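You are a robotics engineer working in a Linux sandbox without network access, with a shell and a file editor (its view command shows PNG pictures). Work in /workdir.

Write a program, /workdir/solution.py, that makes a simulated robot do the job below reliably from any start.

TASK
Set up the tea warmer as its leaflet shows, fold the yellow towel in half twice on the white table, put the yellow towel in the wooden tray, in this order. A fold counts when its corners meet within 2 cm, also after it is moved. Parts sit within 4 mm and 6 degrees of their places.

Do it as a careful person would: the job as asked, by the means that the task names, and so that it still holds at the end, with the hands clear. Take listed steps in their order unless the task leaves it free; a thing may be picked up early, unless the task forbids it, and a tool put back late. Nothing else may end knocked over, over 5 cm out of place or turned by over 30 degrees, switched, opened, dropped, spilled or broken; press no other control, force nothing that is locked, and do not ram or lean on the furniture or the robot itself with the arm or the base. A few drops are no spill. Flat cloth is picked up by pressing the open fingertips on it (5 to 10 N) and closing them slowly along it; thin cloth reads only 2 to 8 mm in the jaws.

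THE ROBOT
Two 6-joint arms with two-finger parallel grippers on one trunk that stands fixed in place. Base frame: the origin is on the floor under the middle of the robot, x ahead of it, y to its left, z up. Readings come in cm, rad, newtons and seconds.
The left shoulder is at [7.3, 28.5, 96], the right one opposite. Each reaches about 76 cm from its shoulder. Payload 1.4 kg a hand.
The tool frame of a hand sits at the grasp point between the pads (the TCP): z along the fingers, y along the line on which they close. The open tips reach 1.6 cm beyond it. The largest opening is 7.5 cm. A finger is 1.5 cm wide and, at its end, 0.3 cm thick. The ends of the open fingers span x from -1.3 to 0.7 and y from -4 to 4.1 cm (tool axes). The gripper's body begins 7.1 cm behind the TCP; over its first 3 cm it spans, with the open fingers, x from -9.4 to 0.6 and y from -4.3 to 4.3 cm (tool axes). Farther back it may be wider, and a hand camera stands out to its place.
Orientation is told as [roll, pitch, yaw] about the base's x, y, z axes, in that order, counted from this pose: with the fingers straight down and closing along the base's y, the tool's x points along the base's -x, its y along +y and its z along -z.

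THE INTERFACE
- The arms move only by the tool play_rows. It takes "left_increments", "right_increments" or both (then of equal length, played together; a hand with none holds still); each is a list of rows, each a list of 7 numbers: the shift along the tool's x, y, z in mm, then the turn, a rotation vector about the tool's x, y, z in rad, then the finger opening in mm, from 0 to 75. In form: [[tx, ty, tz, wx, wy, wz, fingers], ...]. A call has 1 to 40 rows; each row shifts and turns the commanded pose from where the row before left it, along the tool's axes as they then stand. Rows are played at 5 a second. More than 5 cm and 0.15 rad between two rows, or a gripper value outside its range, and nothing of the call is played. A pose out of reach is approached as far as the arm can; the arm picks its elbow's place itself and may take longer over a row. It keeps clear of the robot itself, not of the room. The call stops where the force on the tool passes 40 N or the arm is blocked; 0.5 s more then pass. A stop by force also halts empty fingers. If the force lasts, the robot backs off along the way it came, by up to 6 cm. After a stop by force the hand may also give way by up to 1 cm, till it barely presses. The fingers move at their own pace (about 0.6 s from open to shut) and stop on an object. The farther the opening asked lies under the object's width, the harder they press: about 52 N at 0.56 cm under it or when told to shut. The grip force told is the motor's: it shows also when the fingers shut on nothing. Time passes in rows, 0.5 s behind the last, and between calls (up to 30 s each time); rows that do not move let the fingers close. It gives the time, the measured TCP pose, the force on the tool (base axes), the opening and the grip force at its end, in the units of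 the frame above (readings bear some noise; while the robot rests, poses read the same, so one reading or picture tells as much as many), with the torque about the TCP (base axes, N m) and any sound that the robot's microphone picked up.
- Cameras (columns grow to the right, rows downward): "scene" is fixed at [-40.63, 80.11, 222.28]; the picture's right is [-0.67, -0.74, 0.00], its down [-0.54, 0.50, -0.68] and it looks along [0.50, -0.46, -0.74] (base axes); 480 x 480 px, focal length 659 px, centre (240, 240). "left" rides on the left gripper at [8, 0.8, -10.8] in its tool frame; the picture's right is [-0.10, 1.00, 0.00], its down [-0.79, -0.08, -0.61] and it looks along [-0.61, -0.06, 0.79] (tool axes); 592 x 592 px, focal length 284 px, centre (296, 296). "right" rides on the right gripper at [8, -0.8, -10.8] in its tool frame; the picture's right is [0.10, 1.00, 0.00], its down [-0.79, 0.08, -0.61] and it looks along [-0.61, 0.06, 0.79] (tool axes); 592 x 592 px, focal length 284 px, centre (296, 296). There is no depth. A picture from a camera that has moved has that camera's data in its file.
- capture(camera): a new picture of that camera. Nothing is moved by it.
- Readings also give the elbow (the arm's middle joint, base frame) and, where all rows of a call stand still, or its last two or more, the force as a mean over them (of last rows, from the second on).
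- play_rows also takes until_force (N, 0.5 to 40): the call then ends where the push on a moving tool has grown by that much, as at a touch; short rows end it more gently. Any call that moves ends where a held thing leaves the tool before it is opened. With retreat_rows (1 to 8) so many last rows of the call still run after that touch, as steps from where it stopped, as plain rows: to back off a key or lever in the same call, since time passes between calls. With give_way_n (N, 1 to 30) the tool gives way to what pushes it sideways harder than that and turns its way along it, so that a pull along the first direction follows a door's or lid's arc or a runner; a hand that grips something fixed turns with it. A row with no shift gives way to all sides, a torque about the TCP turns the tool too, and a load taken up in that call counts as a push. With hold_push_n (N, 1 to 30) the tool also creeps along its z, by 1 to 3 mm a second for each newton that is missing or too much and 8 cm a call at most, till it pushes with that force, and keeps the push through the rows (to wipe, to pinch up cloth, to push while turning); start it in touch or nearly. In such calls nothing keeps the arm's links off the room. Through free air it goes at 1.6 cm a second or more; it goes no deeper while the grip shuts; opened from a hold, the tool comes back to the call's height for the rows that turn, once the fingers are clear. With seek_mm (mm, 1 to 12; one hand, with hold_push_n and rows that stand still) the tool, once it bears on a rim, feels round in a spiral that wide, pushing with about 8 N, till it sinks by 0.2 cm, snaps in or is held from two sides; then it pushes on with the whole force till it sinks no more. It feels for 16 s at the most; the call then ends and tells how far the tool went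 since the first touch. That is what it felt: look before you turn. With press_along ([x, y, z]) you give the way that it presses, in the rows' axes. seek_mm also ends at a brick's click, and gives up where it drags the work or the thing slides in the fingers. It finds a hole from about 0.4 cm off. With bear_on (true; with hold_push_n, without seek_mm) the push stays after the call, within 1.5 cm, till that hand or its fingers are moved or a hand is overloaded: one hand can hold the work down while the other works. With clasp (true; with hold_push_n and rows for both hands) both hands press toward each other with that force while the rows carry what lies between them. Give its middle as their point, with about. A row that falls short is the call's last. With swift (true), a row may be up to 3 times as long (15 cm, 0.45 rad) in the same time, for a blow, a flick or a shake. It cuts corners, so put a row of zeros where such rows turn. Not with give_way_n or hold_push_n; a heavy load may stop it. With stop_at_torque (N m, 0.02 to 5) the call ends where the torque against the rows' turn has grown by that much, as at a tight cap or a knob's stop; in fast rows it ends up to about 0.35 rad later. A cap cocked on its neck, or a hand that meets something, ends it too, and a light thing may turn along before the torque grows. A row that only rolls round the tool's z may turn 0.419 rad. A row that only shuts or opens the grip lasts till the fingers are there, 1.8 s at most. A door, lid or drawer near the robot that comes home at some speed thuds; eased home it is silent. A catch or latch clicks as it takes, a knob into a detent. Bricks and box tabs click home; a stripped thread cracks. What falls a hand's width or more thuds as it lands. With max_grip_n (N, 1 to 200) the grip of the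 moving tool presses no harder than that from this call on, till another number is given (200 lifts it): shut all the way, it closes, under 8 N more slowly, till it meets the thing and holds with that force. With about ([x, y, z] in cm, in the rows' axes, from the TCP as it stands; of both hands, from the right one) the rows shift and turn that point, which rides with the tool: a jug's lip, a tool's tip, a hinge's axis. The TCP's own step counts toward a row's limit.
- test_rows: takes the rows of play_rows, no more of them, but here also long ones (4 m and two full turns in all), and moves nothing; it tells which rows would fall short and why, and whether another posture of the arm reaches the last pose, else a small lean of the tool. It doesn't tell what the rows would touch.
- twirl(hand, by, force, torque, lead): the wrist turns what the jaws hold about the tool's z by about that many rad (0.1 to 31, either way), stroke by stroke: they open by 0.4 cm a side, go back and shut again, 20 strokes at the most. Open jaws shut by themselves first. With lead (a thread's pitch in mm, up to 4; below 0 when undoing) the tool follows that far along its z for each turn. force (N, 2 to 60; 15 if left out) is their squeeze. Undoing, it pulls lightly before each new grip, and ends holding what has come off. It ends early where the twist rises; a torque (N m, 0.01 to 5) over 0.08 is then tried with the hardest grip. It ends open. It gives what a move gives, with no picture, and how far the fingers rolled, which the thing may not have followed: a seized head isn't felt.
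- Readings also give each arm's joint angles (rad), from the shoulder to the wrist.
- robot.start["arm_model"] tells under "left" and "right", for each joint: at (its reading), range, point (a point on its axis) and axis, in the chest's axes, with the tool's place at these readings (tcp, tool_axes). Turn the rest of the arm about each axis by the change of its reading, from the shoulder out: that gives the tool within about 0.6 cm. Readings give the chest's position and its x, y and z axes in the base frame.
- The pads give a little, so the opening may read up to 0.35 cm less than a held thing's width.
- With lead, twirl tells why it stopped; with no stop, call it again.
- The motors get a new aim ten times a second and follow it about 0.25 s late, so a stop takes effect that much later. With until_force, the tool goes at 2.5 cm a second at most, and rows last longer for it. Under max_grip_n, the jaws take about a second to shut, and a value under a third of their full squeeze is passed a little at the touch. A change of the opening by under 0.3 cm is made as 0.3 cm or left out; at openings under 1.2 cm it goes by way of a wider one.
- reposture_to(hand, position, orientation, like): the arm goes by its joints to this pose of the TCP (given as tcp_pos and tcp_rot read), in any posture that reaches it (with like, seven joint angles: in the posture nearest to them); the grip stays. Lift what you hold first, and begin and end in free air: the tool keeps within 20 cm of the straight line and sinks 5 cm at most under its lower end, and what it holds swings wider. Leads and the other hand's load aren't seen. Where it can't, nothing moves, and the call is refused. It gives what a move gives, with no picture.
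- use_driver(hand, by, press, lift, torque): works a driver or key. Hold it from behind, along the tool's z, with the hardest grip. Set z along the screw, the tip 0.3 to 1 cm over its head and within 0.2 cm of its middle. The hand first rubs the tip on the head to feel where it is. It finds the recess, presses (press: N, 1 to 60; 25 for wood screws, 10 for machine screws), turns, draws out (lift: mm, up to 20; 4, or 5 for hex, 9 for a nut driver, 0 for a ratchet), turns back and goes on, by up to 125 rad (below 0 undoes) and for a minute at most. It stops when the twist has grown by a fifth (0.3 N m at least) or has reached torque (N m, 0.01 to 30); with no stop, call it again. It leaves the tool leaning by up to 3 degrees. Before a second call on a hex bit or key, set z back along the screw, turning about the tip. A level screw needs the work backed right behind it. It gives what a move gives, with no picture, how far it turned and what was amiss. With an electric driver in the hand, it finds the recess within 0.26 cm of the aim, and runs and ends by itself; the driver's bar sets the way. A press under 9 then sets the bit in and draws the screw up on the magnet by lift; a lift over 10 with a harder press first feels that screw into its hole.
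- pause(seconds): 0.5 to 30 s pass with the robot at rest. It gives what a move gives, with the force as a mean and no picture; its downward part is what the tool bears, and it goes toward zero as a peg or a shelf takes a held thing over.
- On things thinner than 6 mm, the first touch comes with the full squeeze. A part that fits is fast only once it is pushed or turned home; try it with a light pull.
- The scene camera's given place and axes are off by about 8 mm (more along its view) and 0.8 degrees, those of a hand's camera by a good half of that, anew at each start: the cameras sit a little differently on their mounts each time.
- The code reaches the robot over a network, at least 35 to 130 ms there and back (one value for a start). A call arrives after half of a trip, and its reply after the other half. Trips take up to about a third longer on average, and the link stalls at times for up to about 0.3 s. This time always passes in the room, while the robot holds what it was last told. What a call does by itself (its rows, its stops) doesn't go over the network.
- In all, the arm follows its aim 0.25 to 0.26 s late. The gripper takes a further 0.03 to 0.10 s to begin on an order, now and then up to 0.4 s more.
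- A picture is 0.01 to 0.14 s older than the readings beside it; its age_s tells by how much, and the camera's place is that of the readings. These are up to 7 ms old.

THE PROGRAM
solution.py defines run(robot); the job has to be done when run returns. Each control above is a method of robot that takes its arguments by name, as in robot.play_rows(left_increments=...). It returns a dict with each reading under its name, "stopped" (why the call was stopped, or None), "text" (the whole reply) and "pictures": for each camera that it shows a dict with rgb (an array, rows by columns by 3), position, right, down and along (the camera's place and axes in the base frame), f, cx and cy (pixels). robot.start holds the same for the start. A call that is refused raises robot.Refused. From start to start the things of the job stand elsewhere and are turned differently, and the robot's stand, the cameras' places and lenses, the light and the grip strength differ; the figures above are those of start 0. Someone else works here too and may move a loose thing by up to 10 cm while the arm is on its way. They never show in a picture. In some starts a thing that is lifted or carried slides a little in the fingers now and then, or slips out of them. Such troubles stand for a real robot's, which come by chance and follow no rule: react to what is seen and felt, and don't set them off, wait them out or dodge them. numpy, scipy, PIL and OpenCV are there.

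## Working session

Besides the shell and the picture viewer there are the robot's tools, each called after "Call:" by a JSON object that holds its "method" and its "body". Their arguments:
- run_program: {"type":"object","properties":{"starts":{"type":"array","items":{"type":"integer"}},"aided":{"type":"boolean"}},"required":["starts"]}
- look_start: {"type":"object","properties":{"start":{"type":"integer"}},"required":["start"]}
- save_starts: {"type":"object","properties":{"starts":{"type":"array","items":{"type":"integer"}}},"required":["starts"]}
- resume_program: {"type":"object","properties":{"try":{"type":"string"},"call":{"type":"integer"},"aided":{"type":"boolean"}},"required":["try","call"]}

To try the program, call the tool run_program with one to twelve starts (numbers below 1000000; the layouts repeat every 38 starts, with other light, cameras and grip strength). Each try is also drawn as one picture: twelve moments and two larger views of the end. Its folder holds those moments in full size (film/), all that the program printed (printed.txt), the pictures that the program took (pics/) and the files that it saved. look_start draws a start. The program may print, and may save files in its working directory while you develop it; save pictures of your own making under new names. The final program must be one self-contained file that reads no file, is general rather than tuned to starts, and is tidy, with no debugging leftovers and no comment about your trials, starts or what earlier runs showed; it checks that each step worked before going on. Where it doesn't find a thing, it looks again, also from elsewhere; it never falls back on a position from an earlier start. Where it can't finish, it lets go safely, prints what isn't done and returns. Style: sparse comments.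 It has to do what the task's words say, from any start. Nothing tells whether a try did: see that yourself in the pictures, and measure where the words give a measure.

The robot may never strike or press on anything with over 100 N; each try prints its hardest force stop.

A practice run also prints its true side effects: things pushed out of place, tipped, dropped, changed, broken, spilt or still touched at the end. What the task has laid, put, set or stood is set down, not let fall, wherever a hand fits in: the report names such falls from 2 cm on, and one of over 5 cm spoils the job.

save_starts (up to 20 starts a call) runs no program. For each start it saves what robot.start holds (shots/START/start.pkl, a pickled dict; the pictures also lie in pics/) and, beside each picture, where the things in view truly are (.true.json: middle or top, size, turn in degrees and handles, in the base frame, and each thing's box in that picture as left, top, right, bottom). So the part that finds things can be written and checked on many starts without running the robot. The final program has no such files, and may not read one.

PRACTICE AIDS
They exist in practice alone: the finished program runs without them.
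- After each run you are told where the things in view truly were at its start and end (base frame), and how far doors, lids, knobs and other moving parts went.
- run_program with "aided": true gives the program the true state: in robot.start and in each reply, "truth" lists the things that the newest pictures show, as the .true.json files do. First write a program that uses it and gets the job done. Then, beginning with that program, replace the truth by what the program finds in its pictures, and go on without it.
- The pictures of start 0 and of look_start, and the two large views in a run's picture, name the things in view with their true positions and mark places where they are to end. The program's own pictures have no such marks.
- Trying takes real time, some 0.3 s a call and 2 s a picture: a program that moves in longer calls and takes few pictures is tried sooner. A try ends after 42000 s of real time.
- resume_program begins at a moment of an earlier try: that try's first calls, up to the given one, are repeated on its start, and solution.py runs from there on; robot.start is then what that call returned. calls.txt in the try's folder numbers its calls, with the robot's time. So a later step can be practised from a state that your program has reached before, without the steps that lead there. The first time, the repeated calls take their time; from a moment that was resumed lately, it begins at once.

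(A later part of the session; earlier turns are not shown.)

```bash
cd /workdir; wc -l src/*.py; cat src/e_tea.py
```

```text
   235 src/a_core.py
   185 src/b_shapes.py
   427 src/c_vision.py
   169 src/d_motion.py
   372 src/e_tea.py
   104 src/f_cloth.py
   626 src/g_towel.py
    22 src/h_run.py
  2140 total


# ---------------------------------------------------------------- the tea warmer

# In the leaflet's order: what a part goes on and how high over that; the gripped width, the fingertips' height on the
# part and their distance from its axis; spare opening, grip force and the hand's best lean.
Step = namedtuple('Step', 'base seat width tip back spare force lean')
STEPS = {
    'tealight': Step('warmer', 0.6, 3.8, 0.65, 0.0, 1.4, 14, 15),
    'grate': Step('warmer', 4.2, 4.64, 0.25, 0.0, 1.2, 35, 15),
    'teapot': Step('warmer', 5.38, 1.2, 5.5, 6.1, 2.0, 200, 28),
    'ginger': Step('teapot', 0.5, 2.14, 0.8, 0.0, 1.4, 10, 18),
    'infuser': Step('teapot', 3.0, 6.4, 5.25, 0.0, 1.1, 20, 15),
    'ball': Step('infuser', 0.15, 3.2, 1.05, 0.0, 1.3, 7, 18),
    'lid': Step('infuser', 5.2, 2.24, 2.5, 0.0, 1.6, 25, 15),
}
CONTENTS = ('ginger', 'ball')
# How far the soft arm shifts a part, outward and to the left, as its seat takes the load, and again as the fingers open.
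CREEP = {'teapot': (0.075, -0.05, 0.0), 'infuser': (-0.025, 0.0, 0.0), 'lid': (0.035, 0.0, 0.0)}
SEARCH_POSES = [(36, -36, 99, 0, 15), (28, -42, 97, -10, 5), (30, -22, 96, 15, 8), (44, -46, 96, -20, 25),
                (27, -58, 96, -25, 5), (44, -22, 96, 20, 25), (24, -28, 95, 0, 0), (28, -6, 95, 30, 8),
                (42, -60, 94, -35, 25), (42, -6, 94, 35, 25)]
FINGERTIP = np.array([0.65, 0.0, 1.57])
FREE_YAWS = np.arange(-90.0, 91, 10)
QUARTERS = np.array([-90.0, 0, 90])


def grip_pose(origin, step, yaw, lean):
    tip = origin + UP * step.tip - heading(yaw) * (step.back + max(0.15, 0.65 * (1 - lean / 35)))
    return aim(tip - aim(0, yaw, lean)[:3, :3] @ FINGERTIP, yaw, lean)


class TeaWarmer:
    def __init__(self, worker):
        self.worker, self.world, self.things, self.arm = worker, worker.world, worker.things, worker.right
        self.warmer = self.things['warmer']
        self.loose = [self.things[name] for name in ('teapot', 'warmer', 'grate', 'lid', 'tealight', 'ball', 'infuser', 'ginger')]
        self.placed, self.riders = [], {}

    # -- finding

    def missing(self):
        return [thing for thing in self.loose if thing.pose is None]

    def search(self, view, thing, needed):
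        far = 72 if self.warmer.pose is None else min(72, self.warmer.pose[0, 3] + 13)
        found = self.world.find(view, self.arm, thing, (18, -78), (far, 14), TABLE + 0.3 * (thing.name == 'ball'), needed)
        if found and thing is self.warmer:
            for rider, T in self.riders.items():
                self.world.put(rider, thing.pose @ T, ON_TABLE, self.arm)
            self.riders = {}
        return found

    def look(self, *watched):
        """Takes a picture; loose parts that are no longer where they were are searched for anew."""
        view = self.worker.look(self.arm, *watched)
        for thing in self.loose:
            former = thing.pose
            doubtful = (thing in view.lost and thing.holder is None and former[2, 3] < TABLE + 3
                        and (thing in watched or view.sizes[thing] > 40))
            if doubtful and thing is self.warmer:
                if any(view.met.get(rider, 0) > 0.65 for rider in self.placed):
                    continue
                base = upright(former[:3, 3], wrap(yaw_of(former) + 45, 90) - 45)
                self.riders = {rider: inv(base) @ rider.pose for rider in self.placed if rider.pose is not None}
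                for rider in self.riders:
                    rider.pose = None
            urgent = former is None or thing in (*watched, self.warmer)
            if (doubtful or former is None) and not self.search(view, thing, 0.42 if urgent else 0.7) and not urgent:
                thing.pose = former
            if doubtful:  # dev
                log('   LOST', thing.name, former[:2, 3], None if thing.pose is None else thing.pose[:2, 3])
        ball, dish = self.things['ball'], self.things['dish']
        if ball.pose is not None and ball.holder is None and (dish.pose is None or norm((ball.pose - dish.pose)[:2, 3]) < 2):
            dish.pose = pose(np.r_[ball.pose[:2, 3], TABLE])
        return view

    def survey(self, least=0):
        for count, (x, y, z, yaw, lean) in enumerate(SEARCH_POSES * 2):
            if count >= least and not self.missing():
                return
            self.worker.travel(self.arm, aim((x, y, z - 4 * (count >= len(SEARCH_POSES))), yaw, lean))
            self.look()
        if self.missing():
            raise Failed('cannot find the ' + ', '.join(thing.name for thing in self.missing()))

    def study(self, thing, yaws):
        """Close views that settle how a part is turned."""
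        for yaw in yaws:
            self.survey()
            self.worker.travel(self.arm, self.worker.viewpoint(self.arm, thing.pose[:3, 3] + 5 * UP, 22 if thing is self.warmer else 26, yaw))
            view = self.look(thing)
            if thing.pose is not None:
                others = [T for T in self.world.turns(view, self.arm, thing) if abs(wrap(yaw_of(T) - yaw_of(thing.pose), thing.symmetry)) > 3]
                if others:
                    self.world.best_of(view, self.arm, thing, others, keep=True)
                log('   study', thing.name, round(yaw_of(thing.pose), 1), [round(yaw_of(T), 1) for T in others])

    # -- planning

    def goal(self, thing):
        """The part's seat, as near to the warmer's axis as its play there allows."""
        step = STEPS[thing.name]
        base = self.things[step.base].pose[:3, 3]
        miss = (self.warmer.pose[:3, 3] - base) * [1, 1, 0]
        return base + unit(miss) * min(norm(miss), 0.14) + UP * step.seat

    def creep(self, thing):
        return turn(UP * np.radians(self.arm.bearing(self.warmer.pose[:3, 3]))) @ CREEP.get(thing.name, np.zeros(3))

    def offset(self, thing):
        """From its place: x, y, z, turn and tilt."""
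        turned = wrap(yaw_of(thing.place) - yaw_of(self.warmer.pose), 90) if thing.symmetry else 0.0
        return np.r_[thing.place[:3, 3] - self.goal(thing), turned, tilt_of(thing.place)]

    def merits(self, thing, at, yaws, lean, spare, skip):
        """How good each yaw of the hand is for holding the part there; negative where it would touch or not reach."""
        arm, step = self.arm, STEPS[thing.name]
        poses = [grip_pose(at, step, yaw, lean) for yaw in yaws]
        room = np.minimum(arm.room(poses), arm.room([raised(T, 5) for T in poses]) + 0.03)
        clear = np.min([self.world.clearance([raised(T, h) for T in poses], step.width + spare, skip) for h in (0, 2, 4)], axis=0)
        return (1 + np.minimum(clear, 1.5) + 8 * np.minimum(clear - 0.5, 0) + 4 * np.minimum(room, 0.2) - 20 * (room < 0.03)
                - abs(yaws - arm.bearing(at) / 2) / 150 - abs(lean - step.lean) / 60 + 3 * np.minimum(arm.body_room(poses) - 1, 0))

    def grips(self, thing):
        """Merit, yaw and lean of the ways to pick the part, best first."""
        step, own = STEPS[thing.name], yaw_of(thing.pose)
        yaws = {'grate': wrap(own + 45, 90) + QUARTERS, 'teapot': wrap(np.array([own + 180]))}.get(thing.name, FREE_YAWS)
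        leans = range(20, 41, 5) if step.back else range(-10, 46, 5)
        return sorted(((merit, yaw, lean) for lean in leans for yaw, merit in
                       zip(yaws, self.merits(thing, thing.pose[:3, 3], yaws, lean, step.spare, [thing]))), reverse=True)

    def access(self, pot, yaw):
        """The merit of picking the worst placed of the remaining parts once the pot stands on the warmer."""
        actual, pot.pose = pot.pose, upright(self.goal(pot), yaw)
        near = [thing for thing in self.loose if thing not in (pot, self.warmer) and norm((thing.pose - pot.pose)[:2, 3]) < 18]
        merit = min([self.grips(thing)[0][0] for thing in near] + [2.5])
        pot.pose = actual
        return merit

    def plan(self, thing):
        """Chooses the hand's yaw for picking, its yaw for placing and its lean."""
        step, base_yaw, own_yaw = STEPS[thing.name], yaw_of(self.warmer.pose), yaw_of(thing.pose)
        at = self.goal(thing) + UP * 4 * (thing.name in CONTENTS)
        plans, known, access = [], {}, {}
        for merit, yaw, lean in self.grips(thing)[:50]:
            yaws = wrap(yaw + base_yaw - own_yaw, 90) + QUARTERS if thing.symmetry else FREE_YAWS
            if (lean, round(yaws[0])) not in known:
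                known[lean, round(yaws[0])] = self.merits(thing, at, yaws, lean, 0.6, [thing, self.warmer, *self.placed])
            total = np.minimum(merit, known[lean, round(yaws[0])])
            total += (total > 0) * (merit + known[lean, round(yaws[0])] - abs(yaws - yaw) / 300)
            for i in np.flatnonzero(total > 0) if step.back else ():
                if i not in access:
                    access[i] = self.access(thing, yaws[i] + 180)
                total[i] += 3 * max(access[i], 0) + 0.4 * (yaws[i] > 0)
            plans.append((total.max(), yaw, yaws[total.argmax()], lean))
        for merit, yaw, place_yaw, lean in sorted(plans, reverse=True):
            log('   plan', thing.name, round(merit, 2), np.array([yaw, place_yaw, lean]), access or '')
            if merit > 0 and self.worker.reaches(self.arm, grip_pose(thing.pose[:3, 3], step, yaw, lean)):
                return yaw, place_yaw, lean
        raise Failed('no room to grip the ' + thing.name)

    # -- handling

    def pick(self, thing, yaw, lean):
        """Grips and lifts the part; false if it has moved away or was missed."""
        worker, arm, step = self.worker, self.arm, STEPS[thing.name]
        planned = thing.pose
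        arm.opening = min(7.5, step.width + step.spare)

        def target(height):
            turned = wrap(yaw_of(thing.pose) - yaw_of(planned)) if thing.symmetry else 0
            return raised(grip_pose(thing.pose[:3, 3], step, yaw + turned, lean), height)

        worker.travel(arm, arm.within_reach([target(6)])[0])
        for height in (2.5, 0.9, 0.0, None):
            self.look(thing)
            if self.missing() or norm((thing.pose - planned)[:3, 3]) > 1.0 or height is None and arm.pose[2, 3] > target(0.6)[2, 3]:
                worker.lift(arm, 4)
                return False
            if height is not None:
                worker.move(arm, target(height), 1.0)
            if not height:
                worker.settle(arm, target(0), 0.25)
        log('   at grip', gap(arm.pose, target(0))[:3])
        worker.jaws(arm, 0, 0, 0, max_grip_n=step.force)
        log('   gripped', arm.width)
        if abs(arm.width - step.width + 0.1) > (0.7 if thing.name in CONTENTS else 0.45):
            worker.jaws(arm, min(7.5, step.width + step.spare))
            worker.lift(arm, 4)
            return False
        arm.held, arm.thing = arm.width, thing
        self.world.hold(thing, arm)
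        thing.pose = shifted(thing.pose, [0, -apply(thing.pose, (step.back, 0, step.tip))[1], 0])
        self.look(thing)
        arm.load, arm.load_at = 0.35 * (thing.name == 'teapot'), apply(thing.pose, 4 * UP)
        up = arm.within_reach([raised(arm.pose, 2.0)])[0]
        for _ in range(3 if arm.load else 1):
            worker.move(arm, up, 0.6)
        return True

    def hand_for(self, thing, yaw, height):
        """The tool pose that holds the part level, that high over its place."""
        place, tool = thing.place, self.arm.pose
        level = turn(np.cross(place[:3, 2], UP)) if thing.name not in CONTENTS else np.eye(3)
        swing = yaw - hand_yaw(tool)
        if thing.symmetry:
            swing += wrap(yaw_of(self.warmer.pose) - yaw_of(place) - swing, 90)
        R = turn(UP * np.radians(swing)) @ level @ tool[:3, :3]
        return pose(self.goal(thing) - 2 * self.creep(thing) + UP * height - R @ thing.pose[:3, 3], R)

    def watch(self, thing):
        """Looks at the held part and at what it goes on."""
        self.look(thing, self.things[STEPS[thing.name].base])
        if self.warmer.pose is None:
            raise Moved
        return self.offset(thing)

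    def align(self, thing, yaw, height):
        self.worker.move(self.arm, self.hand_for(thing, yaw, height + 0.7), 1.0)
        for _ in range(5):
            offset = self.watch(thing)
            log('   hover', offset)
            fine = 0.25 if thing.name in CONTENTS else 0.1
            if norm((offset[:3] + 2 * self.creep(thing))[:2]) < fine and abs(offset[3]) < 0.8 and offset[2] < height + 0.25:
                return
            self.worker.settle(self.arm, self.hand_for(thing, yaw, height), 0.8 * fine, 0.25, 3)

    def centre_infuser(self, lid, yaw):
        """The infuser has some play in the pot; the half inserted lid draws it toward the middle."""
        infuser, play = self.things['infuser'], 0.33
        for _ in range(3):
            miss = self.offset(infuser)[:3] * [1, 1, 0]
            if norm(miss) < 0.17:
                return
            self.worker.move(self.arm, self.hand_for(lid, yaw, 0.35), 0.3, until_force=7)
            if self.watch(lid)[2] < 0.65:
                shift = (self.goal(infuser) - self.goal(lid) + 2 * self.creep(lid) - play * unit(miss)) * [1, 1, 0]
                self.worker.move(self.arm, shifted(self.hand_for(lid, yaw, self.offset(lid)[2]), shift), 0.2)
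                self.watch(lid)
                drawn = max(0.0, (infuser.pose - lid.place)[:3, 3] @ unit(miss) - play)
                infuser.pose = shifted(infuser.pose, -drawn * unit(miss))
                log('   drawn', miss[:2], round(drawn, 2), self.offset(lid)); log_truth(self.worker.robot, self.worker)
                self.worker.move(self.arm, self.hand_for(lid, yaw, self.offset(lid)[2]), 0.2)
                self.watch(lid)
                log('   back', self.offset(lid))

    def put_down(self, thing, yaw):
        worker, arm, step = self.worker, self.arm, STEPS[thing.name]
        entry = max(0.0, self.things[step.base].height - step.seat)
        opening = min(7.5, step.width + 0.6)
        self.look(thing)
        self.survey()
        worker.travel(arm, arm.within_reach([self.hand_for(thing, yaw, entry + 2)])[0])
        self.watch(thing)
        for _ in range(4):
            hover = 0.8 if thing.name == 'tealight' else entry + 0.4
            self.align(thing, yaw, hover)
            if thing.name == 'lid':
                self.centre_infuser(thing, yaw)
            heights = np.arange(0, 7, 0.1)
            seated = self.hand_for(thing, yaw, 0)
            room = self.world.clearance([raised(seated, h) for h in heights], opening, [thing], fingers=FINGER[::3])
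            drop = max(heights[room < (0.25 if thing.name in CONTENTS else 0.08)] + 0.1, default=0.0)
            for height in np.linspace(drop or -0.1, hover, int((hover - drop) / 2) + 2)[-2::-1]:
                stopped = worker.move(arm, self.hand_for(thing, yaw, height), 0.3, until_force=7)
                offset = self.watch(thing)
                if stopped:
                    break
            if (drop + 0.4 if drop else 0.2) < offset[2] < drop + 1.0:
                worker.move(arm, self.hand_for(thing, yaw, drop + 0.15 if drop else -0.15), 0.2, until_force=7)
                offset = self.watch(thing)
            log('   down', offset, 'drop', drop, stopped)
            if offset[2] < drop + (0.75 if drop else 0.22) and (drop or norm((offset[:3] + self.creep(thing))[:2]) < 0.22):
                break
        rest = upright(np.r_[thing.place[:2, 3], self.goal(thing)[2]], yaw_of(thing.place))
        worker.jaws(arm, opening, opening)
        arm.load = 0.0
        self.world.put(thing, rest, (0.2, 0.2, 0.2, 0.03, 0.03, 0.02), arm)
        if thing.name in CONTENTS:
            worker.jaws(arm, opening, 1.5)
            thing.pose = None
        self.loose.remove(thing)
        self.placed.append(thing)
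        worker.lift(arm, max(entry - drop, 0) + 4, 1.0)

    def deliver(self, thing, yaw):
        """Puts the held part in its place, or else brings it back."""
        source, trouble = self.arm.pose, Failed('cannot keep track of the warmer')
        for _ in range(3):
            try:
                return self.put_down(thing, yaw)
            except Moved:
                log('! warmer moved')
                continue
            except Failed as error:
                trouble = error
                break
        self.worker.travel(self.arm, source)
        raise trouble

    def sits(self, thing, yaws=(None, 0, -30)):
        """Whether any of the views shows the part in its place; if none shows it at all, it counts as lost."""
        slant, seen = 5, False
        if thing.name == 'lid':  # it stands out from the pot only when seen from the side
            self.things['infuser'].covered, yaws, slant = True, (30, 0, -30, 50), 38
        across = 0.28 if thing is self.placed[-1] is self.things['teapot'] else 0.6  # seats centre the other parts
        askew = 4 if thing is self.placed[-1] else 12  # under the pot, the warmer's notches hardly show
        for yaw in yaws:
            if yaw is not None:
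                self.survey()
                self.worker.travel(self.arm, self.worker.viewpoint(self.arm, thing.pose[:3, 3] + UP * thing.height, 18, yaw, slant))
            if self.look(thing).met.get(thing, 0) > 0.55 and not self.missing():
                offset, seen = abs(self.offset(thing)), True
                log('   PLACED', thing.name, self.offset(thing))
                if norm(offset[:2]) < across and offset[2] < 0.35 and offset[3] < askew and offset[4] < 5.5:
                    return True
            else:  # dev
                log('! unseen', thing.name)
        self.things['infuser'].covered = False
        if not seen:
            thing.pose = None
        return False

    def place(self, thing):
        for _ in range(6):
            self.survey()
            if thing.name == 'teapot':
                self.study(thing, (0,))
                self.survey()
            self.things['infuser'].fixed = thing.name == 'lid'  # the lid will hide most of it
            yaw, place_yaw, lean = self.plan(thing)
            try:
                if not self.pick(thing, yaw, lean):
                    continue
                self.deliver(thing, place_yaw)
            except Slipped:
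                log('   SLIPPED', thing.name, self.offset(thing))
                fell_in = thing.name in CONTENTS and self.warmer.pose is not None and norm(self.offset(thing)[:2]) < 1.2
                self.arm.held, self.arm.thing, self.arm.load, thing.pose, thing.holder = None, None, 0.0, None, None
                self.worker.lift(self.arm, 7)
                if not fell_in:
                    continue
                self.loose.remove(thing)
                self.placed.append(thing)
            if thing.name in CONTENTS:
                if self.sits(self.things[STEPS[thing.name].base]):
                    return
                raise Failed('the %s has shifted' % STEPS[thing.name].base)
            if self.sits(thing):
                return
            log('! not seated', thing.name)
            self.placed.remove(thing)
            self.loose.append(thing)
        raise Failed('the %s is not in its place' % thing.name)

    def set_up(self):
        self.survey(3)
        self.study(self.warmer, (-30, 30))
        for name in STEPS:
            log('== step', name)
            self.place(self.things[name])
            log_truth(self.worker.robot, self.worker)
        for thing in self.placed + [self.warmer]:
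            thing.fixed = True
        self.worker.park(self.arm)

    def check(self):
        self.arm.opening = 7.5
        for name in ('teapot', 'lid'):
            if not self.sits(self.things[name], (0, -30, 30)):
                raise Failed('the %s has shifted' % name)
```

```bash
cd /workdir; cat src/a_core.py src/b_shapes.py
```

```text
"""Sets up the tea warmer, folds the towel twice and lays it in the tray. Lengths are in cm."""
from collections import namedtuple
from itertools import product

import cv2
import numpy as np
from scipy import ndimage
from scipy.interpolate import CubicSpline
from scipy.spatial import ConvexHull, cKDTree
from scipy.spatial.transform import Rotation as Rot

TABLE = 74.0  # the world frame is tied to the table top; the hand cameras find how far off the arms read it
UP = np.array([0.0, 0.0, 1.0])
DOWNWARD = np.diag([-1.0, 1.0, -1.0])
norm = np.linalg.norm


class Failed(Exception):
    pass


class Slipped(Exception):
    pass


class Moved(Exception):
    pass


# ---------------------------------------------------------------- poses

def pose(p, R=np.eye(3)):
    T = np.eye(4)
    T[:3, :3], T[:3, 3] = R, p
    return T


def turn(v):
    return Rot.from_rotvec(v).as_matrix()


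def turn_of(R):
    return Rot.from_matrix(R).as_rotvec()


def apply(T, X):
    return np.asarray(X, float) @ T[:3, :3].T + T[:3, 3]


def inv(T):
    return pose(-T[:3, :3].T @ T[:3, 3], T[:3, :3].T)


def nudged(T, e):
    """T shifted by e[:3] and turned about its own origin by e[3:], in base axes."""
    return pose(T[:3, 3] + e[:3], turn(e[3:]) @ T[:3, :3])


def shifted(T, d):
    return pose(T[:3, 3] + d, T[:3, :3])


def gap(A, B):
    """The nudge that takes A to B."""
    return np.r_[B[:3, 3] - A[:3, 3], turn_of(B[:3, :3] @ A[:3, :3].T)]


def raised(T, dz):
    return shifted(T, UP * dz)


def between(A, B, step=2.5):
    g = gap(A, B)
    n = int(max(norm(g[:3]) / step, norm(g[3:]) / 0.2)) + 1
    return [nudged(A, g * (i + 1) / n) for i in range(n)]


def aim(p, yaw=0.0, lean=0.0, roll=0.0):
    """Tool pose in degrees; lean tips the fingers away from the hand's camera."""
    return pose(p, Rot.from_euler('xyz', [roll, -lean, yaw], degrees=True).as_matrix() @ DOWNWARD)


def upright(p, yaw):
    return pose(p, turn(UP * np.radians(yaw)))


def yaw_of(T):
    return np.degrees(np.arctan2(T[1, 0], T[0, 0]))


def hand_yaw(T):
    return np.degrees(np.arctan2(-T[0, 1], T[1, 1]))


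def tilt_of(T):
    return np.degrees(np.arccos(min(1.0, T[2, 2])))


def wrap(angle, period=360.0):
    return (angle + period / 2) % period - period / 2


def heading(yaw):
    return np.array([np.cos(np.radians(yaw)), np.sin(np.radians(yaw)), 0.0])


def unit(v):
    return v / np.maximum(norm(v, axis=-1, keepdims=True), 1e-9)


# ---------------------------------------------------------------- arms

class Arm:
    """Kinematics of one arm, and a linear model of how far the tool lies from its reading."""

    MASSES = (1.0, 0.8, 0.4, 0.75)
    # Spread of: joint offsets, joint sag per N m, base tilt, tool offset, base shift, and what is left over at a posture.
    SPREAD = np.r_[np.radians([0.5, 1.2, 1.2, 4.5, 2.5, 3.5, 0.01, 0.1, 0.2, 0.6, 0.8, 0.1, 0.3, 0.4]),
                   [0.15] * 3, np.radians([0.7, 0.5, 0.3]), 0.25, 0.25, 0.35, [0.1] * 3, np.radians([0.25] * 3)]

    def __init__(self, start, side):
        model = start['arm_model'][side]
        self.side = side
        self.sign = 1.0 if side == 'left' else -1.0
        self.joints = [j for j, (low, high) in enumerate(model['range']) if high > low]
        chest = pose(start['chest position'], np.array(start['chest axes']).T)
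        self.at = np.array(model['at'])[self.joints]
        self.low, self.high = np.array(model['range'])[self.joints].T
        self.axes = unit(np.array(model['axis'])[self.joints]) @ chest[:3, :3].T
        self.points = apply(chest, np.array(model['point'])[self.joints])
        self.tool = chest @ pose(model['tcp'], turn(turn_of(np.array(model['tool_axes']).T)))
        self.opening, self.held, self.thing = 7.5, None, None
        self.load, self.load_at = 0.0, np.zeros(3)
        self.errors = np.zeros(len(self.SPREAD))
        self.mount = self.white = None
        self.zero = np.zeros((6, len(self.SPREAD)))  # the arm reads its place best with the hand hanging ahead of the shoulder
        self.zero[:3, :14] = self.sensitivity(self.inverse([aim((38, 30 * self.sign, 88))])[0][0])[:3, :14]
        self.read(start)

    def read(self, reply):
        side = self.side
        self.q = np.array(reply[side + '_joint angles'])[self.joints]
        self.reading = pose(reply[side + '_tcp_pos'], Rot.from_euler('xyz', reply[side + '_tcp_rot']).as_matrix() @ DOWNWARD)
        self.force = np.array(reply[side + '_force'])
        self.width = reply[side + '_width']
        self.error_terms = self.sensitivity(self.q)

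    @property
    def pose(self):
        return nudged(self.reading, self.error_terms @ self.errors)

    def persistence(self, q):
        """The share of the leftover error at the present posture that also holds at q."""
        return np.exp(-norm(q - self.q) / 0.5 - 0.02)

    def commands(self, poses):
        """The readings at which the tool truly has these poses."""
        postures = self.inverse([nudged(T, -self.error_terms @ self.errors) for T in poses])[0]
        return [nudged(T, -self.sensitivity(q) @ np.r_[self.errors[:-6], self.errors[-6:] * self.persistence(q)])
                for T, q in zip(poses, postures)]

    def room(self, poses):
        return self.inverse([nudged(T, -self.error_terms @ self.errors) for T in poses])[1]

    def body_room(self, poses):
        """How far the camera and the hand's corners stay from the robot's own platform and shoulders."""
        marks = [(8, 0.8 * self.sign, -10.8), (0.6, 5, -8), (0.6, -5, -8)]
        X = abs(np.array([apply(nudged(T, -self.error_terms @ self.errors), marks) for T in poses]))
        platform = norm(np.maximum(X - [14.8, 44, 82.8], 0), axis=2)
        shoulder = norm(X[..., :2] - [6, 30], axis=2) - 4.4
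        return (np.minimum(platform, shoulder) - [4.3, 2.7, 2.7]).min(1)

    def bearing(self, p):
        x, y = p[:2] - self.points[0, :2]
        return np.degrees(np.arctan2(y, x))

    def within_reach(self, poses, pivot=np.zeros(3)):
        """The poses, leant outward or inward as far as the arm needs."""
        poses = list(poses)
        for _ in range(10):
            leans = np.where(self.body_room(poses) < 0.3, -0.06, 0.08 * (self.room(poses) < 0.04))
            if not leans.any():
                break
            axes = [heading(self.bearing(T[:3, 3]) * (lean > 0) - 90) * lean for T, lean in zip(poses, leans)]
            poses = [nudged(T @ pose(pivot), np.r_[0, 0, 0, axis]) @ pose(-pivot) for T, axis in zip(poses, axes)]
        return poses

    def forward(self, q):
        n = len(q)
        R, t = np.tile(np.eye(3), (n, 1, 1)), np.zeros((n, 3))
        axes, points = np.zeros((n, 6, 3)), np.zeros((n, 6, 3))
        for j, (a, p) in enumerate(zip(self.axes, self.points)):
            axes[:, j], points[:, j] = R @ a, R @ p + t
            R = R @ turn(np.outer(q[:, j] - self.at[j], a))
            t = points[:, j] - R @ p
        tcp = R @ self.tool[:3, 3] + t
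        jacobian = np.concatenate([np.cross(axes, tcp[:, None] - points), axes], 2).transpose(0, 2, 1)
        return tcp, R @ self.tool[:3, :3], jacobian, axes, points

    def inverse(self, poses):
        """Joint angles for the poses, and the room (rad) left to the limits; negative when out of reach."""
        T = np.array(poses)
        offset = T[:, :2, 3] - self.points[0, :2]
        q = np.tile([0.0, 0.5, 1.4, 0.9, 1.57, 0.0], (len(T), 1))
        q[:, 0] = np.arctan2(offset[:, 1], offset[:, 0]) * self.axes[0, 2]
        weight = np.repeat([0.1, 1.0], 3)
        for _ in range(22):
            tcp, R, J = self.forward(q)[:3]
            e = np.c_[T[:, :3, 3] - tcp, turn_of(T[:, :3, :3] @ R.transpose(0, 2, 1))] * weight
            J = J * weight[:, None]
            Jt = J.transpose(0, 2, 1)
            step = np.linalg.solve(Jt @ J + 0.003 * np.eye(6), Jt @ e[..., None])[..., 0]
            step /= np.maximum(1.0, abs(step).max(1, keepdims=True) / 0.4)
            q = np.clip(q + step, self.low - [0, 0, -0.1, 0.5, 0, 1.2], self.high + [0, 0, 0, 0.5, 0, 1.2])
        room = np.minimum(q - self.low - [0, 0, 0.2, 0, 0.3, 0], self.high - q - [0, 0, 0, 0, 0.3, 0]).min(1)
        return q, np.where(norm(e, axis=1) < 0.01, room, -1.0)

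    def sensitivity(self, q):
        """Nudge of the true tool pose per unit of each error term."""
        tcp, R, J, axes, points = (v[0] for v in self.forward(q[None]))
        weights = zip(self.MASSES + (self.load,), (*points[2:5], points[5] + 4 * R[:, 2], tcp + R @ self.load_at), (2, 3, 4, 6, 6))
        torque = sum(m * 0.098 * (axes * np.cross(UP, x - points)).sum(1) * (np.arange(6) < k) for m, x, k in weights)
        tilts = np.c_[np.cross(np.eye(3)[:2], tcp - points[0]), np.eye(3)[:2]].T
        return np.c_[J, J * torque, tilts, np.kron(np.eye(2), R), np.eye(6)[:, :3], np.eye(6)] - self.zero


def rows_between(start, stops, openings, counts):
    rows = []
    for stop, opening, n in zip(stops, openings, counts):
        R, step = start[:3, :3], gap(start, stop) / n
        for _ in range(n):
            rows.append([*map(float, R.T @ step[:3] * 10), *map(float, R.T @ step[3:]), float(opening * 10)])
            R = turn(step[3:]) @ R
        start = stop
    return rows


# ---------------------------------------------------------------- shapes

GRAIN = 0.12
GREEN, YELLOW, DARK = np.array([[-1.6, 1.6, 0.0], [0.5, 0.5, -1.0], [-0.33, -0.34, -0.33]])
LYING = 84.5  # tilt of the infuser on its side
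EITHER = -DARK  # a step in brightness, whichever way


def around(n):
    a = np.linspace(0, 2 * np.pi, n)
    return np.c_[np.cos(a), np.sin(a), 0 * a]


def traced(outline):
    """Points and outward normals along a counter-clockwise polyline."""
    points, normals = [], []
    for a, b in zip(np.array(outline[:-1], float), np.array(outline[1:], float)):
        n = int(norm(b - a) / GRAIN) + 2
        points.append(np.linspace(a, b, n))
        normals.append(np.tile(unit((b - a)[::-1] * [1, -1]), (n, 1)))
    return np.vstack(points), np.vstack(normals)


def lathe(profile):
    """A surface is a grid of points with a grid of normals."""
    points, normals = traced(profile)
    u = around(int(6.3 * points[:, 0].max() / GRAIN))
    return [v[:, :1, None] * u + v[:, 1:, None] * UP for v in (points, normals)]


def tube(path):
    """A round tube through points (x, z, radius)."""
    path = np.array(path, float)
    length = np.r_[0, np.cumsum(norm(np.diff(path[:, :2], axis=0), axis=1))]
    x, z, r = CubicSpline(length, path)(np.arange(0, length[-1], GRAIN)).T
    across = unit(np.c_[-np.gradient(z), 0 * x, np.gradient(x)])
    u = around(48)
    normals = across[:, None] * u[:, :1] + u[:, 1:2] * [0, 1, 0]
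    return np.c_[x, 0 * x, z][:, None] + normals * r[:, None, None], normals


def bar(yaw, start, end, half, height):
    points, normals = traced([(half, 0), (half, height), (-half, height), (-half, 0), (half, 0), (half, 0.01)])
    along = np.arange(start, end, GRAIN)[:, None, None] * heading(yaw)
    points, normals = (v[:, :1] * heading(yaw + 90) + v[:, 1:] * UP for v in (points, normals))
    return points + along, normals + 0 * along


def tray_wall(yaw, distance, half):
    points, normals = traced([(-0.6, 0), (0, 0), (0, 2.5), (-0.6, 2.5), (-0.6, 0.5)])
    along = np.arange(-half, half, GRAIN)[:, None, None] * heading(yaw + 90) + distance * heading(yaw)
    points, normals = (v[:, :1] * heading(yaw) + v[:, 1:] * UP for v in (points, normals))
    return points + along, normals + 0 * along


def ring(r, z, channel):
    """A mark is rows of point, tangent, outward direction and the colour channel that is higher inside."""
    u = around(int(6.3 * r / GRAIN))
    return np.c_[u * r + z * UP, np.cross(UP, u), u, np.tile(channel, (len(u), 1))]


def stroke(a, b, outward, channel):
    points = np.linspace(a, b, int(norm(b - a) / GRAIN) + 2)
    return np.c_[points, np.tile(np.r_[unit(b - a), outward, channel], (len(points), 1))]


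class Thing:
    """A rigid part. Its pose is that of its bottom centre, in the world or in the hand that holds it."""

    def __init__(self, name, colour, outlined, plain=(), marks=(), symmetry=0, cut=None):
        self.name, self.colour, self.outlined, self.symmetry = name, colour, outlined, symmetry
        self.cut = cut or (lambda X, margin: np.zeros(len(X), bool))
        self.marks = np.vstack([np.zeros((0, 12)), *marks])
        cloud = np.vstack([points.reshape(-1, 3) for points, _ in (*outlined, *plain)])
        self.cloud = thinned(cloud[~self.cut(cloud, 0.0)], 0.1)
        self.radius, self.height = norm(self.cloud[:, :2], axis=1).max(), self.cloud[:, 2].max()
        self.tree = cKDTree(thinned(self.cloud, 0.2))
        self.pose, self.holder = None, None
        self.covered = self.fixed = False

    @property
    def place(self):
        return self.pose if self.holder is None else self.holder.pose @ self.pose

    def edges(self, eye, surfaces=None):
        """Rows of point, normal across the line of sight, and colour channel (zero on an outline)."""
        rows = []
        for points, normals in self.outlined[:surfaces]:
            facing = np.einsum('ijk,ijk->ij', normals, eye - points)
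            for a, b in ((np.s_[:-1], np.s_[1:]), (np.s_[:, :-1], np.s_[:, 1:])):
                flips = facing[a] * facing[b] < 0
                w = (facing[a][flips] / (facing[a][flips] - facing[b][flips]))[:, None]
                p, n = (v[a][flips] * (1 - w) + v[b][flips] * w for v in (points, normals))
                rows.append(np.c_[p, unit(n), 0 * p][~self.cut(p, 0.3)])
        p, tangent, outward, channel = np.split(self.marks, 4, axis=1)
        n = unit(np.cross(tangent, eye - p))
        rows.append(np.c_[p, n * np.sign((n * outward).sum(1))[:, None], channel])
        return np.vstack(rows)


def thinned(cloud, size):
    return cloud[np.unique(np.round(cloud / size).astype(np.int64) @ [1, 1 << 12, 1 << 24], return_index=True)[1]]


def all_things():
    def notches(X, margin):
        glossy_side = (abs(X[:, 2] - 2.5) < 2.1) & (margin > 0)
        return glossy_side | (abs(X[:, :2]).min(1) < 0.52 + margin) & (X[:, 2] > 4.2) & (norm(X[:, :2], axis=1) > 5)

    def underside(X, margin):
        return (X[:, 2] < 2.0) & (margin > 0)

    def joints(X, margin):
        return (abs(X[:, :2]).min(1) < 0.4 + margin) & (abs(norm(X[:, :2], axis=1) - 2.4) < margin)

    def tray_corners(X, margin):
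        return (abs(X[:, :2]) > np.array([13.5, 10.5]) - 6 * margin).all(1)

    quarters = [(heading(yaw), heading(yaw + 90)) for yaw in (0, 90, 180, 270)]
    rim = ring(5.59, 5.0, DARK)
    notch_sides = [stroke(u * 5.68 + v * s * 0.52 + 5 * UP, u * 6.04 + v * s * 0.52 + 5 * UP, v * s, EITHER)
                   for u, v in quarters for s in (1, -1)]
    infuser = [(0, 0), (2.63, 0), (2.63, 5.8), (3.2, 5.8), (3.2, 6), (2.53, 6)]
    shift, tipped = (-3, 0, 2.62), turn([0, np.radians(LYING), 0]).T
    (wall, normals), mouth = lathe(infuser), ring(2.53, 6, DARK)
    mouth[:, :9] = mouth[:, :9] @ np.kron(np.eye(3), tipped) + np.r_[shift, np.zeros(6)]
    ball = [(1.6 * np.sin(a), 1.6 * (1 - np.cos(a))) for a in np.linspace(0, np.pi, 17)]
    things = [
        Thing('warmer', 'green', [lathe([(0, 0), (5.9, 0), (6.19, 0.25), (6.2, 4.8), (6.13, 5), (5.59, 5)])],
              [lathe([(5.59, 5), (5.59, 0.6), (2.36, 0.6), (2.36, 1), (2.11, 1), (2.11, 0.6), (0, 0.6)])],
              [rim[~notches(rim[:, :3], 0.3)], *notch_sides], 90, notches),
        Thing('grate', 'black', [lathe([(1.6, 0), (2.32, 0), (2.32, 1.15), (1.6, 1.15), (1.6, 0), (1.61, 0)]),
                                 *(bar(yaw, 2.3, 6.6, 0.385, 1.15) for yaw in (0, 90, 180, 270))], (), (), 90, joints),
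        Thing('teapot', 'green',
              [lathe([(0, 0), (3.66, 0), (5.0, 1), (5.62, 2), (5.76, 3), (5.75, 4), (5.64, 5), (5.32, 6), (4.67, 7),
                      (3.56, 8), (3.15, 8.2), (3.28, 8.3), (3.28, 8.8), (2.94, 8.8)]),
               tube([(4.9, 6.9, 0.55), (7.6, 7.1, 0.55), (8.7, 6.4, 0.55), (9.0, 5, 0.55), (8.7, 3.7, 0.55),
                     (7.9, 3.1, 0.55), (5.8, 2.4, 0.55)]),
               tube([(-5.5, 3.5, 1.02), (-7.3, 5.1, 0.8), (-8.1, 7, 0.6), (-8.95, 8.3, 0.47)])],
              [lathe([(2.94, 8.8), (2.94, 8)]), lathe([(3.5, 0.5), (0, 0.5)])], [ring(2.94, 8.8, DARK)], 360, underside),
        Thing('lid', 'green',
              [lathe([(2.2, 0.8), (3.29, 0.8), (3.29, 1.0), (2.0, 1.85), (0.65, 2.4)]),
               lathe([(0.65, 2.4), (0.65, 2.65), (1.12, 2.95), (1.12, 3.35), (0.6, 3.8), (0, 3.8)])],
              [lathe([(0, 0), (2.2, 0), (2.2, 0.8)])]),
        Thing('tealight', 'yellow', [], [lathe([(0, 0), (1.9, 0), (1.9, 1.6), (0, 1.6)])], [ring(1.82, 1.56, YELLOW)]),
        Thing('ball', 'olive', [lathe(ball)]),
        Thing('ginger', 'yellow', [lathe([(0, 0), (0.9, 0), (1.07, 0.5), (1.06, 1.1), (0.88, 1.6), (0, 1.6)])]),
        Thing('infuser', 'grey', [], [lathe(infuser + [(2.53, 0.15), (0, 0.15)])], [ring(2.53, 6, DARK), ring(3.19, 6, EITHER)]),
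        Thing('fallen infuser', 'steel', [(wall @ tipped + shift, normals @ tipped)], [], [mouth], 360),
        Thing('tray', 'brown', [tray_wall(yaw, *sizes) for yaw, sizes in zip((0, 90, 180, 270), [(13.5, 10.5), (10.5, 13.5)] * 2)],
              [(block((-13, -10, 0.5), (13, 10, 0.5), 0.15), None)], (), 180, tray_corners),
        Thing('dish', 'white', [], [lathe([(0, 0), (1.8, 0), (3.0, 1.1), (1.5, 0.4), (0, 0.4)])]),
    ]
    return {thing.name: thing for thing in things}


# One finger, in the tool frame: x, distance outward from the gripping face, z.
FINGER_OUTLINE = np.array([[0.74, 2.38, -5.2], [0.69, 0.76, -1.2], [0.68, 0.28, 1.55], [0.59, 0.01, 1.52],
                           [-0.7, -0.02, 1.26], [-4.86, 0.22, -3.5]])


def finger_cloud(step):
    rows = []
    for z in np.arange(1.55, -7.2, -step):
        far = np.interp(z, [-7.2, -3.5, 1.26, 1.55], [-8.0, -4.86, -0.7, 0.55])
        thick = np.interp(z, [-7.2, -5.2, -1.2, 1.55], [2.8, 2.38, 0.76, 0.28])
        for x in np.linspace(0.7, far, int((0.7 - far) / step) + 2):
            rows += [(x, t, z) for t in np.linspace(0, thick, int(thick / step) + 2)]
    return np.array(rows)


def block(low, high, step=0.8):
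    axes = [np.linspace(a, b, int((b - a) / step) + 2) for a, b in zip(low, high)]
    grid = np.stack(np.meshgrid(*axes), -1).reshape(-1, 3)
    return grid[(np.isclose(grid, low) | np.isclose(grid, high)).any(1)]


FINGER, COARSE_FINGER = finger_cloud(0.15), finger_cloud(0.5)
HAND_BODY = np.vstack([block((-9.4, -4.6, -10.5), (0.6, 4.6, -7.1), 1.2), block((0.6, -2.6, -14.5), (10.6, 2.6, -9.0), 1.2)])


def both_fingers(finger, opening):
    return np.vstack([(finger + [0, opening / 2, 0]) * [1, s, 1] for s in (1, -1)])
```

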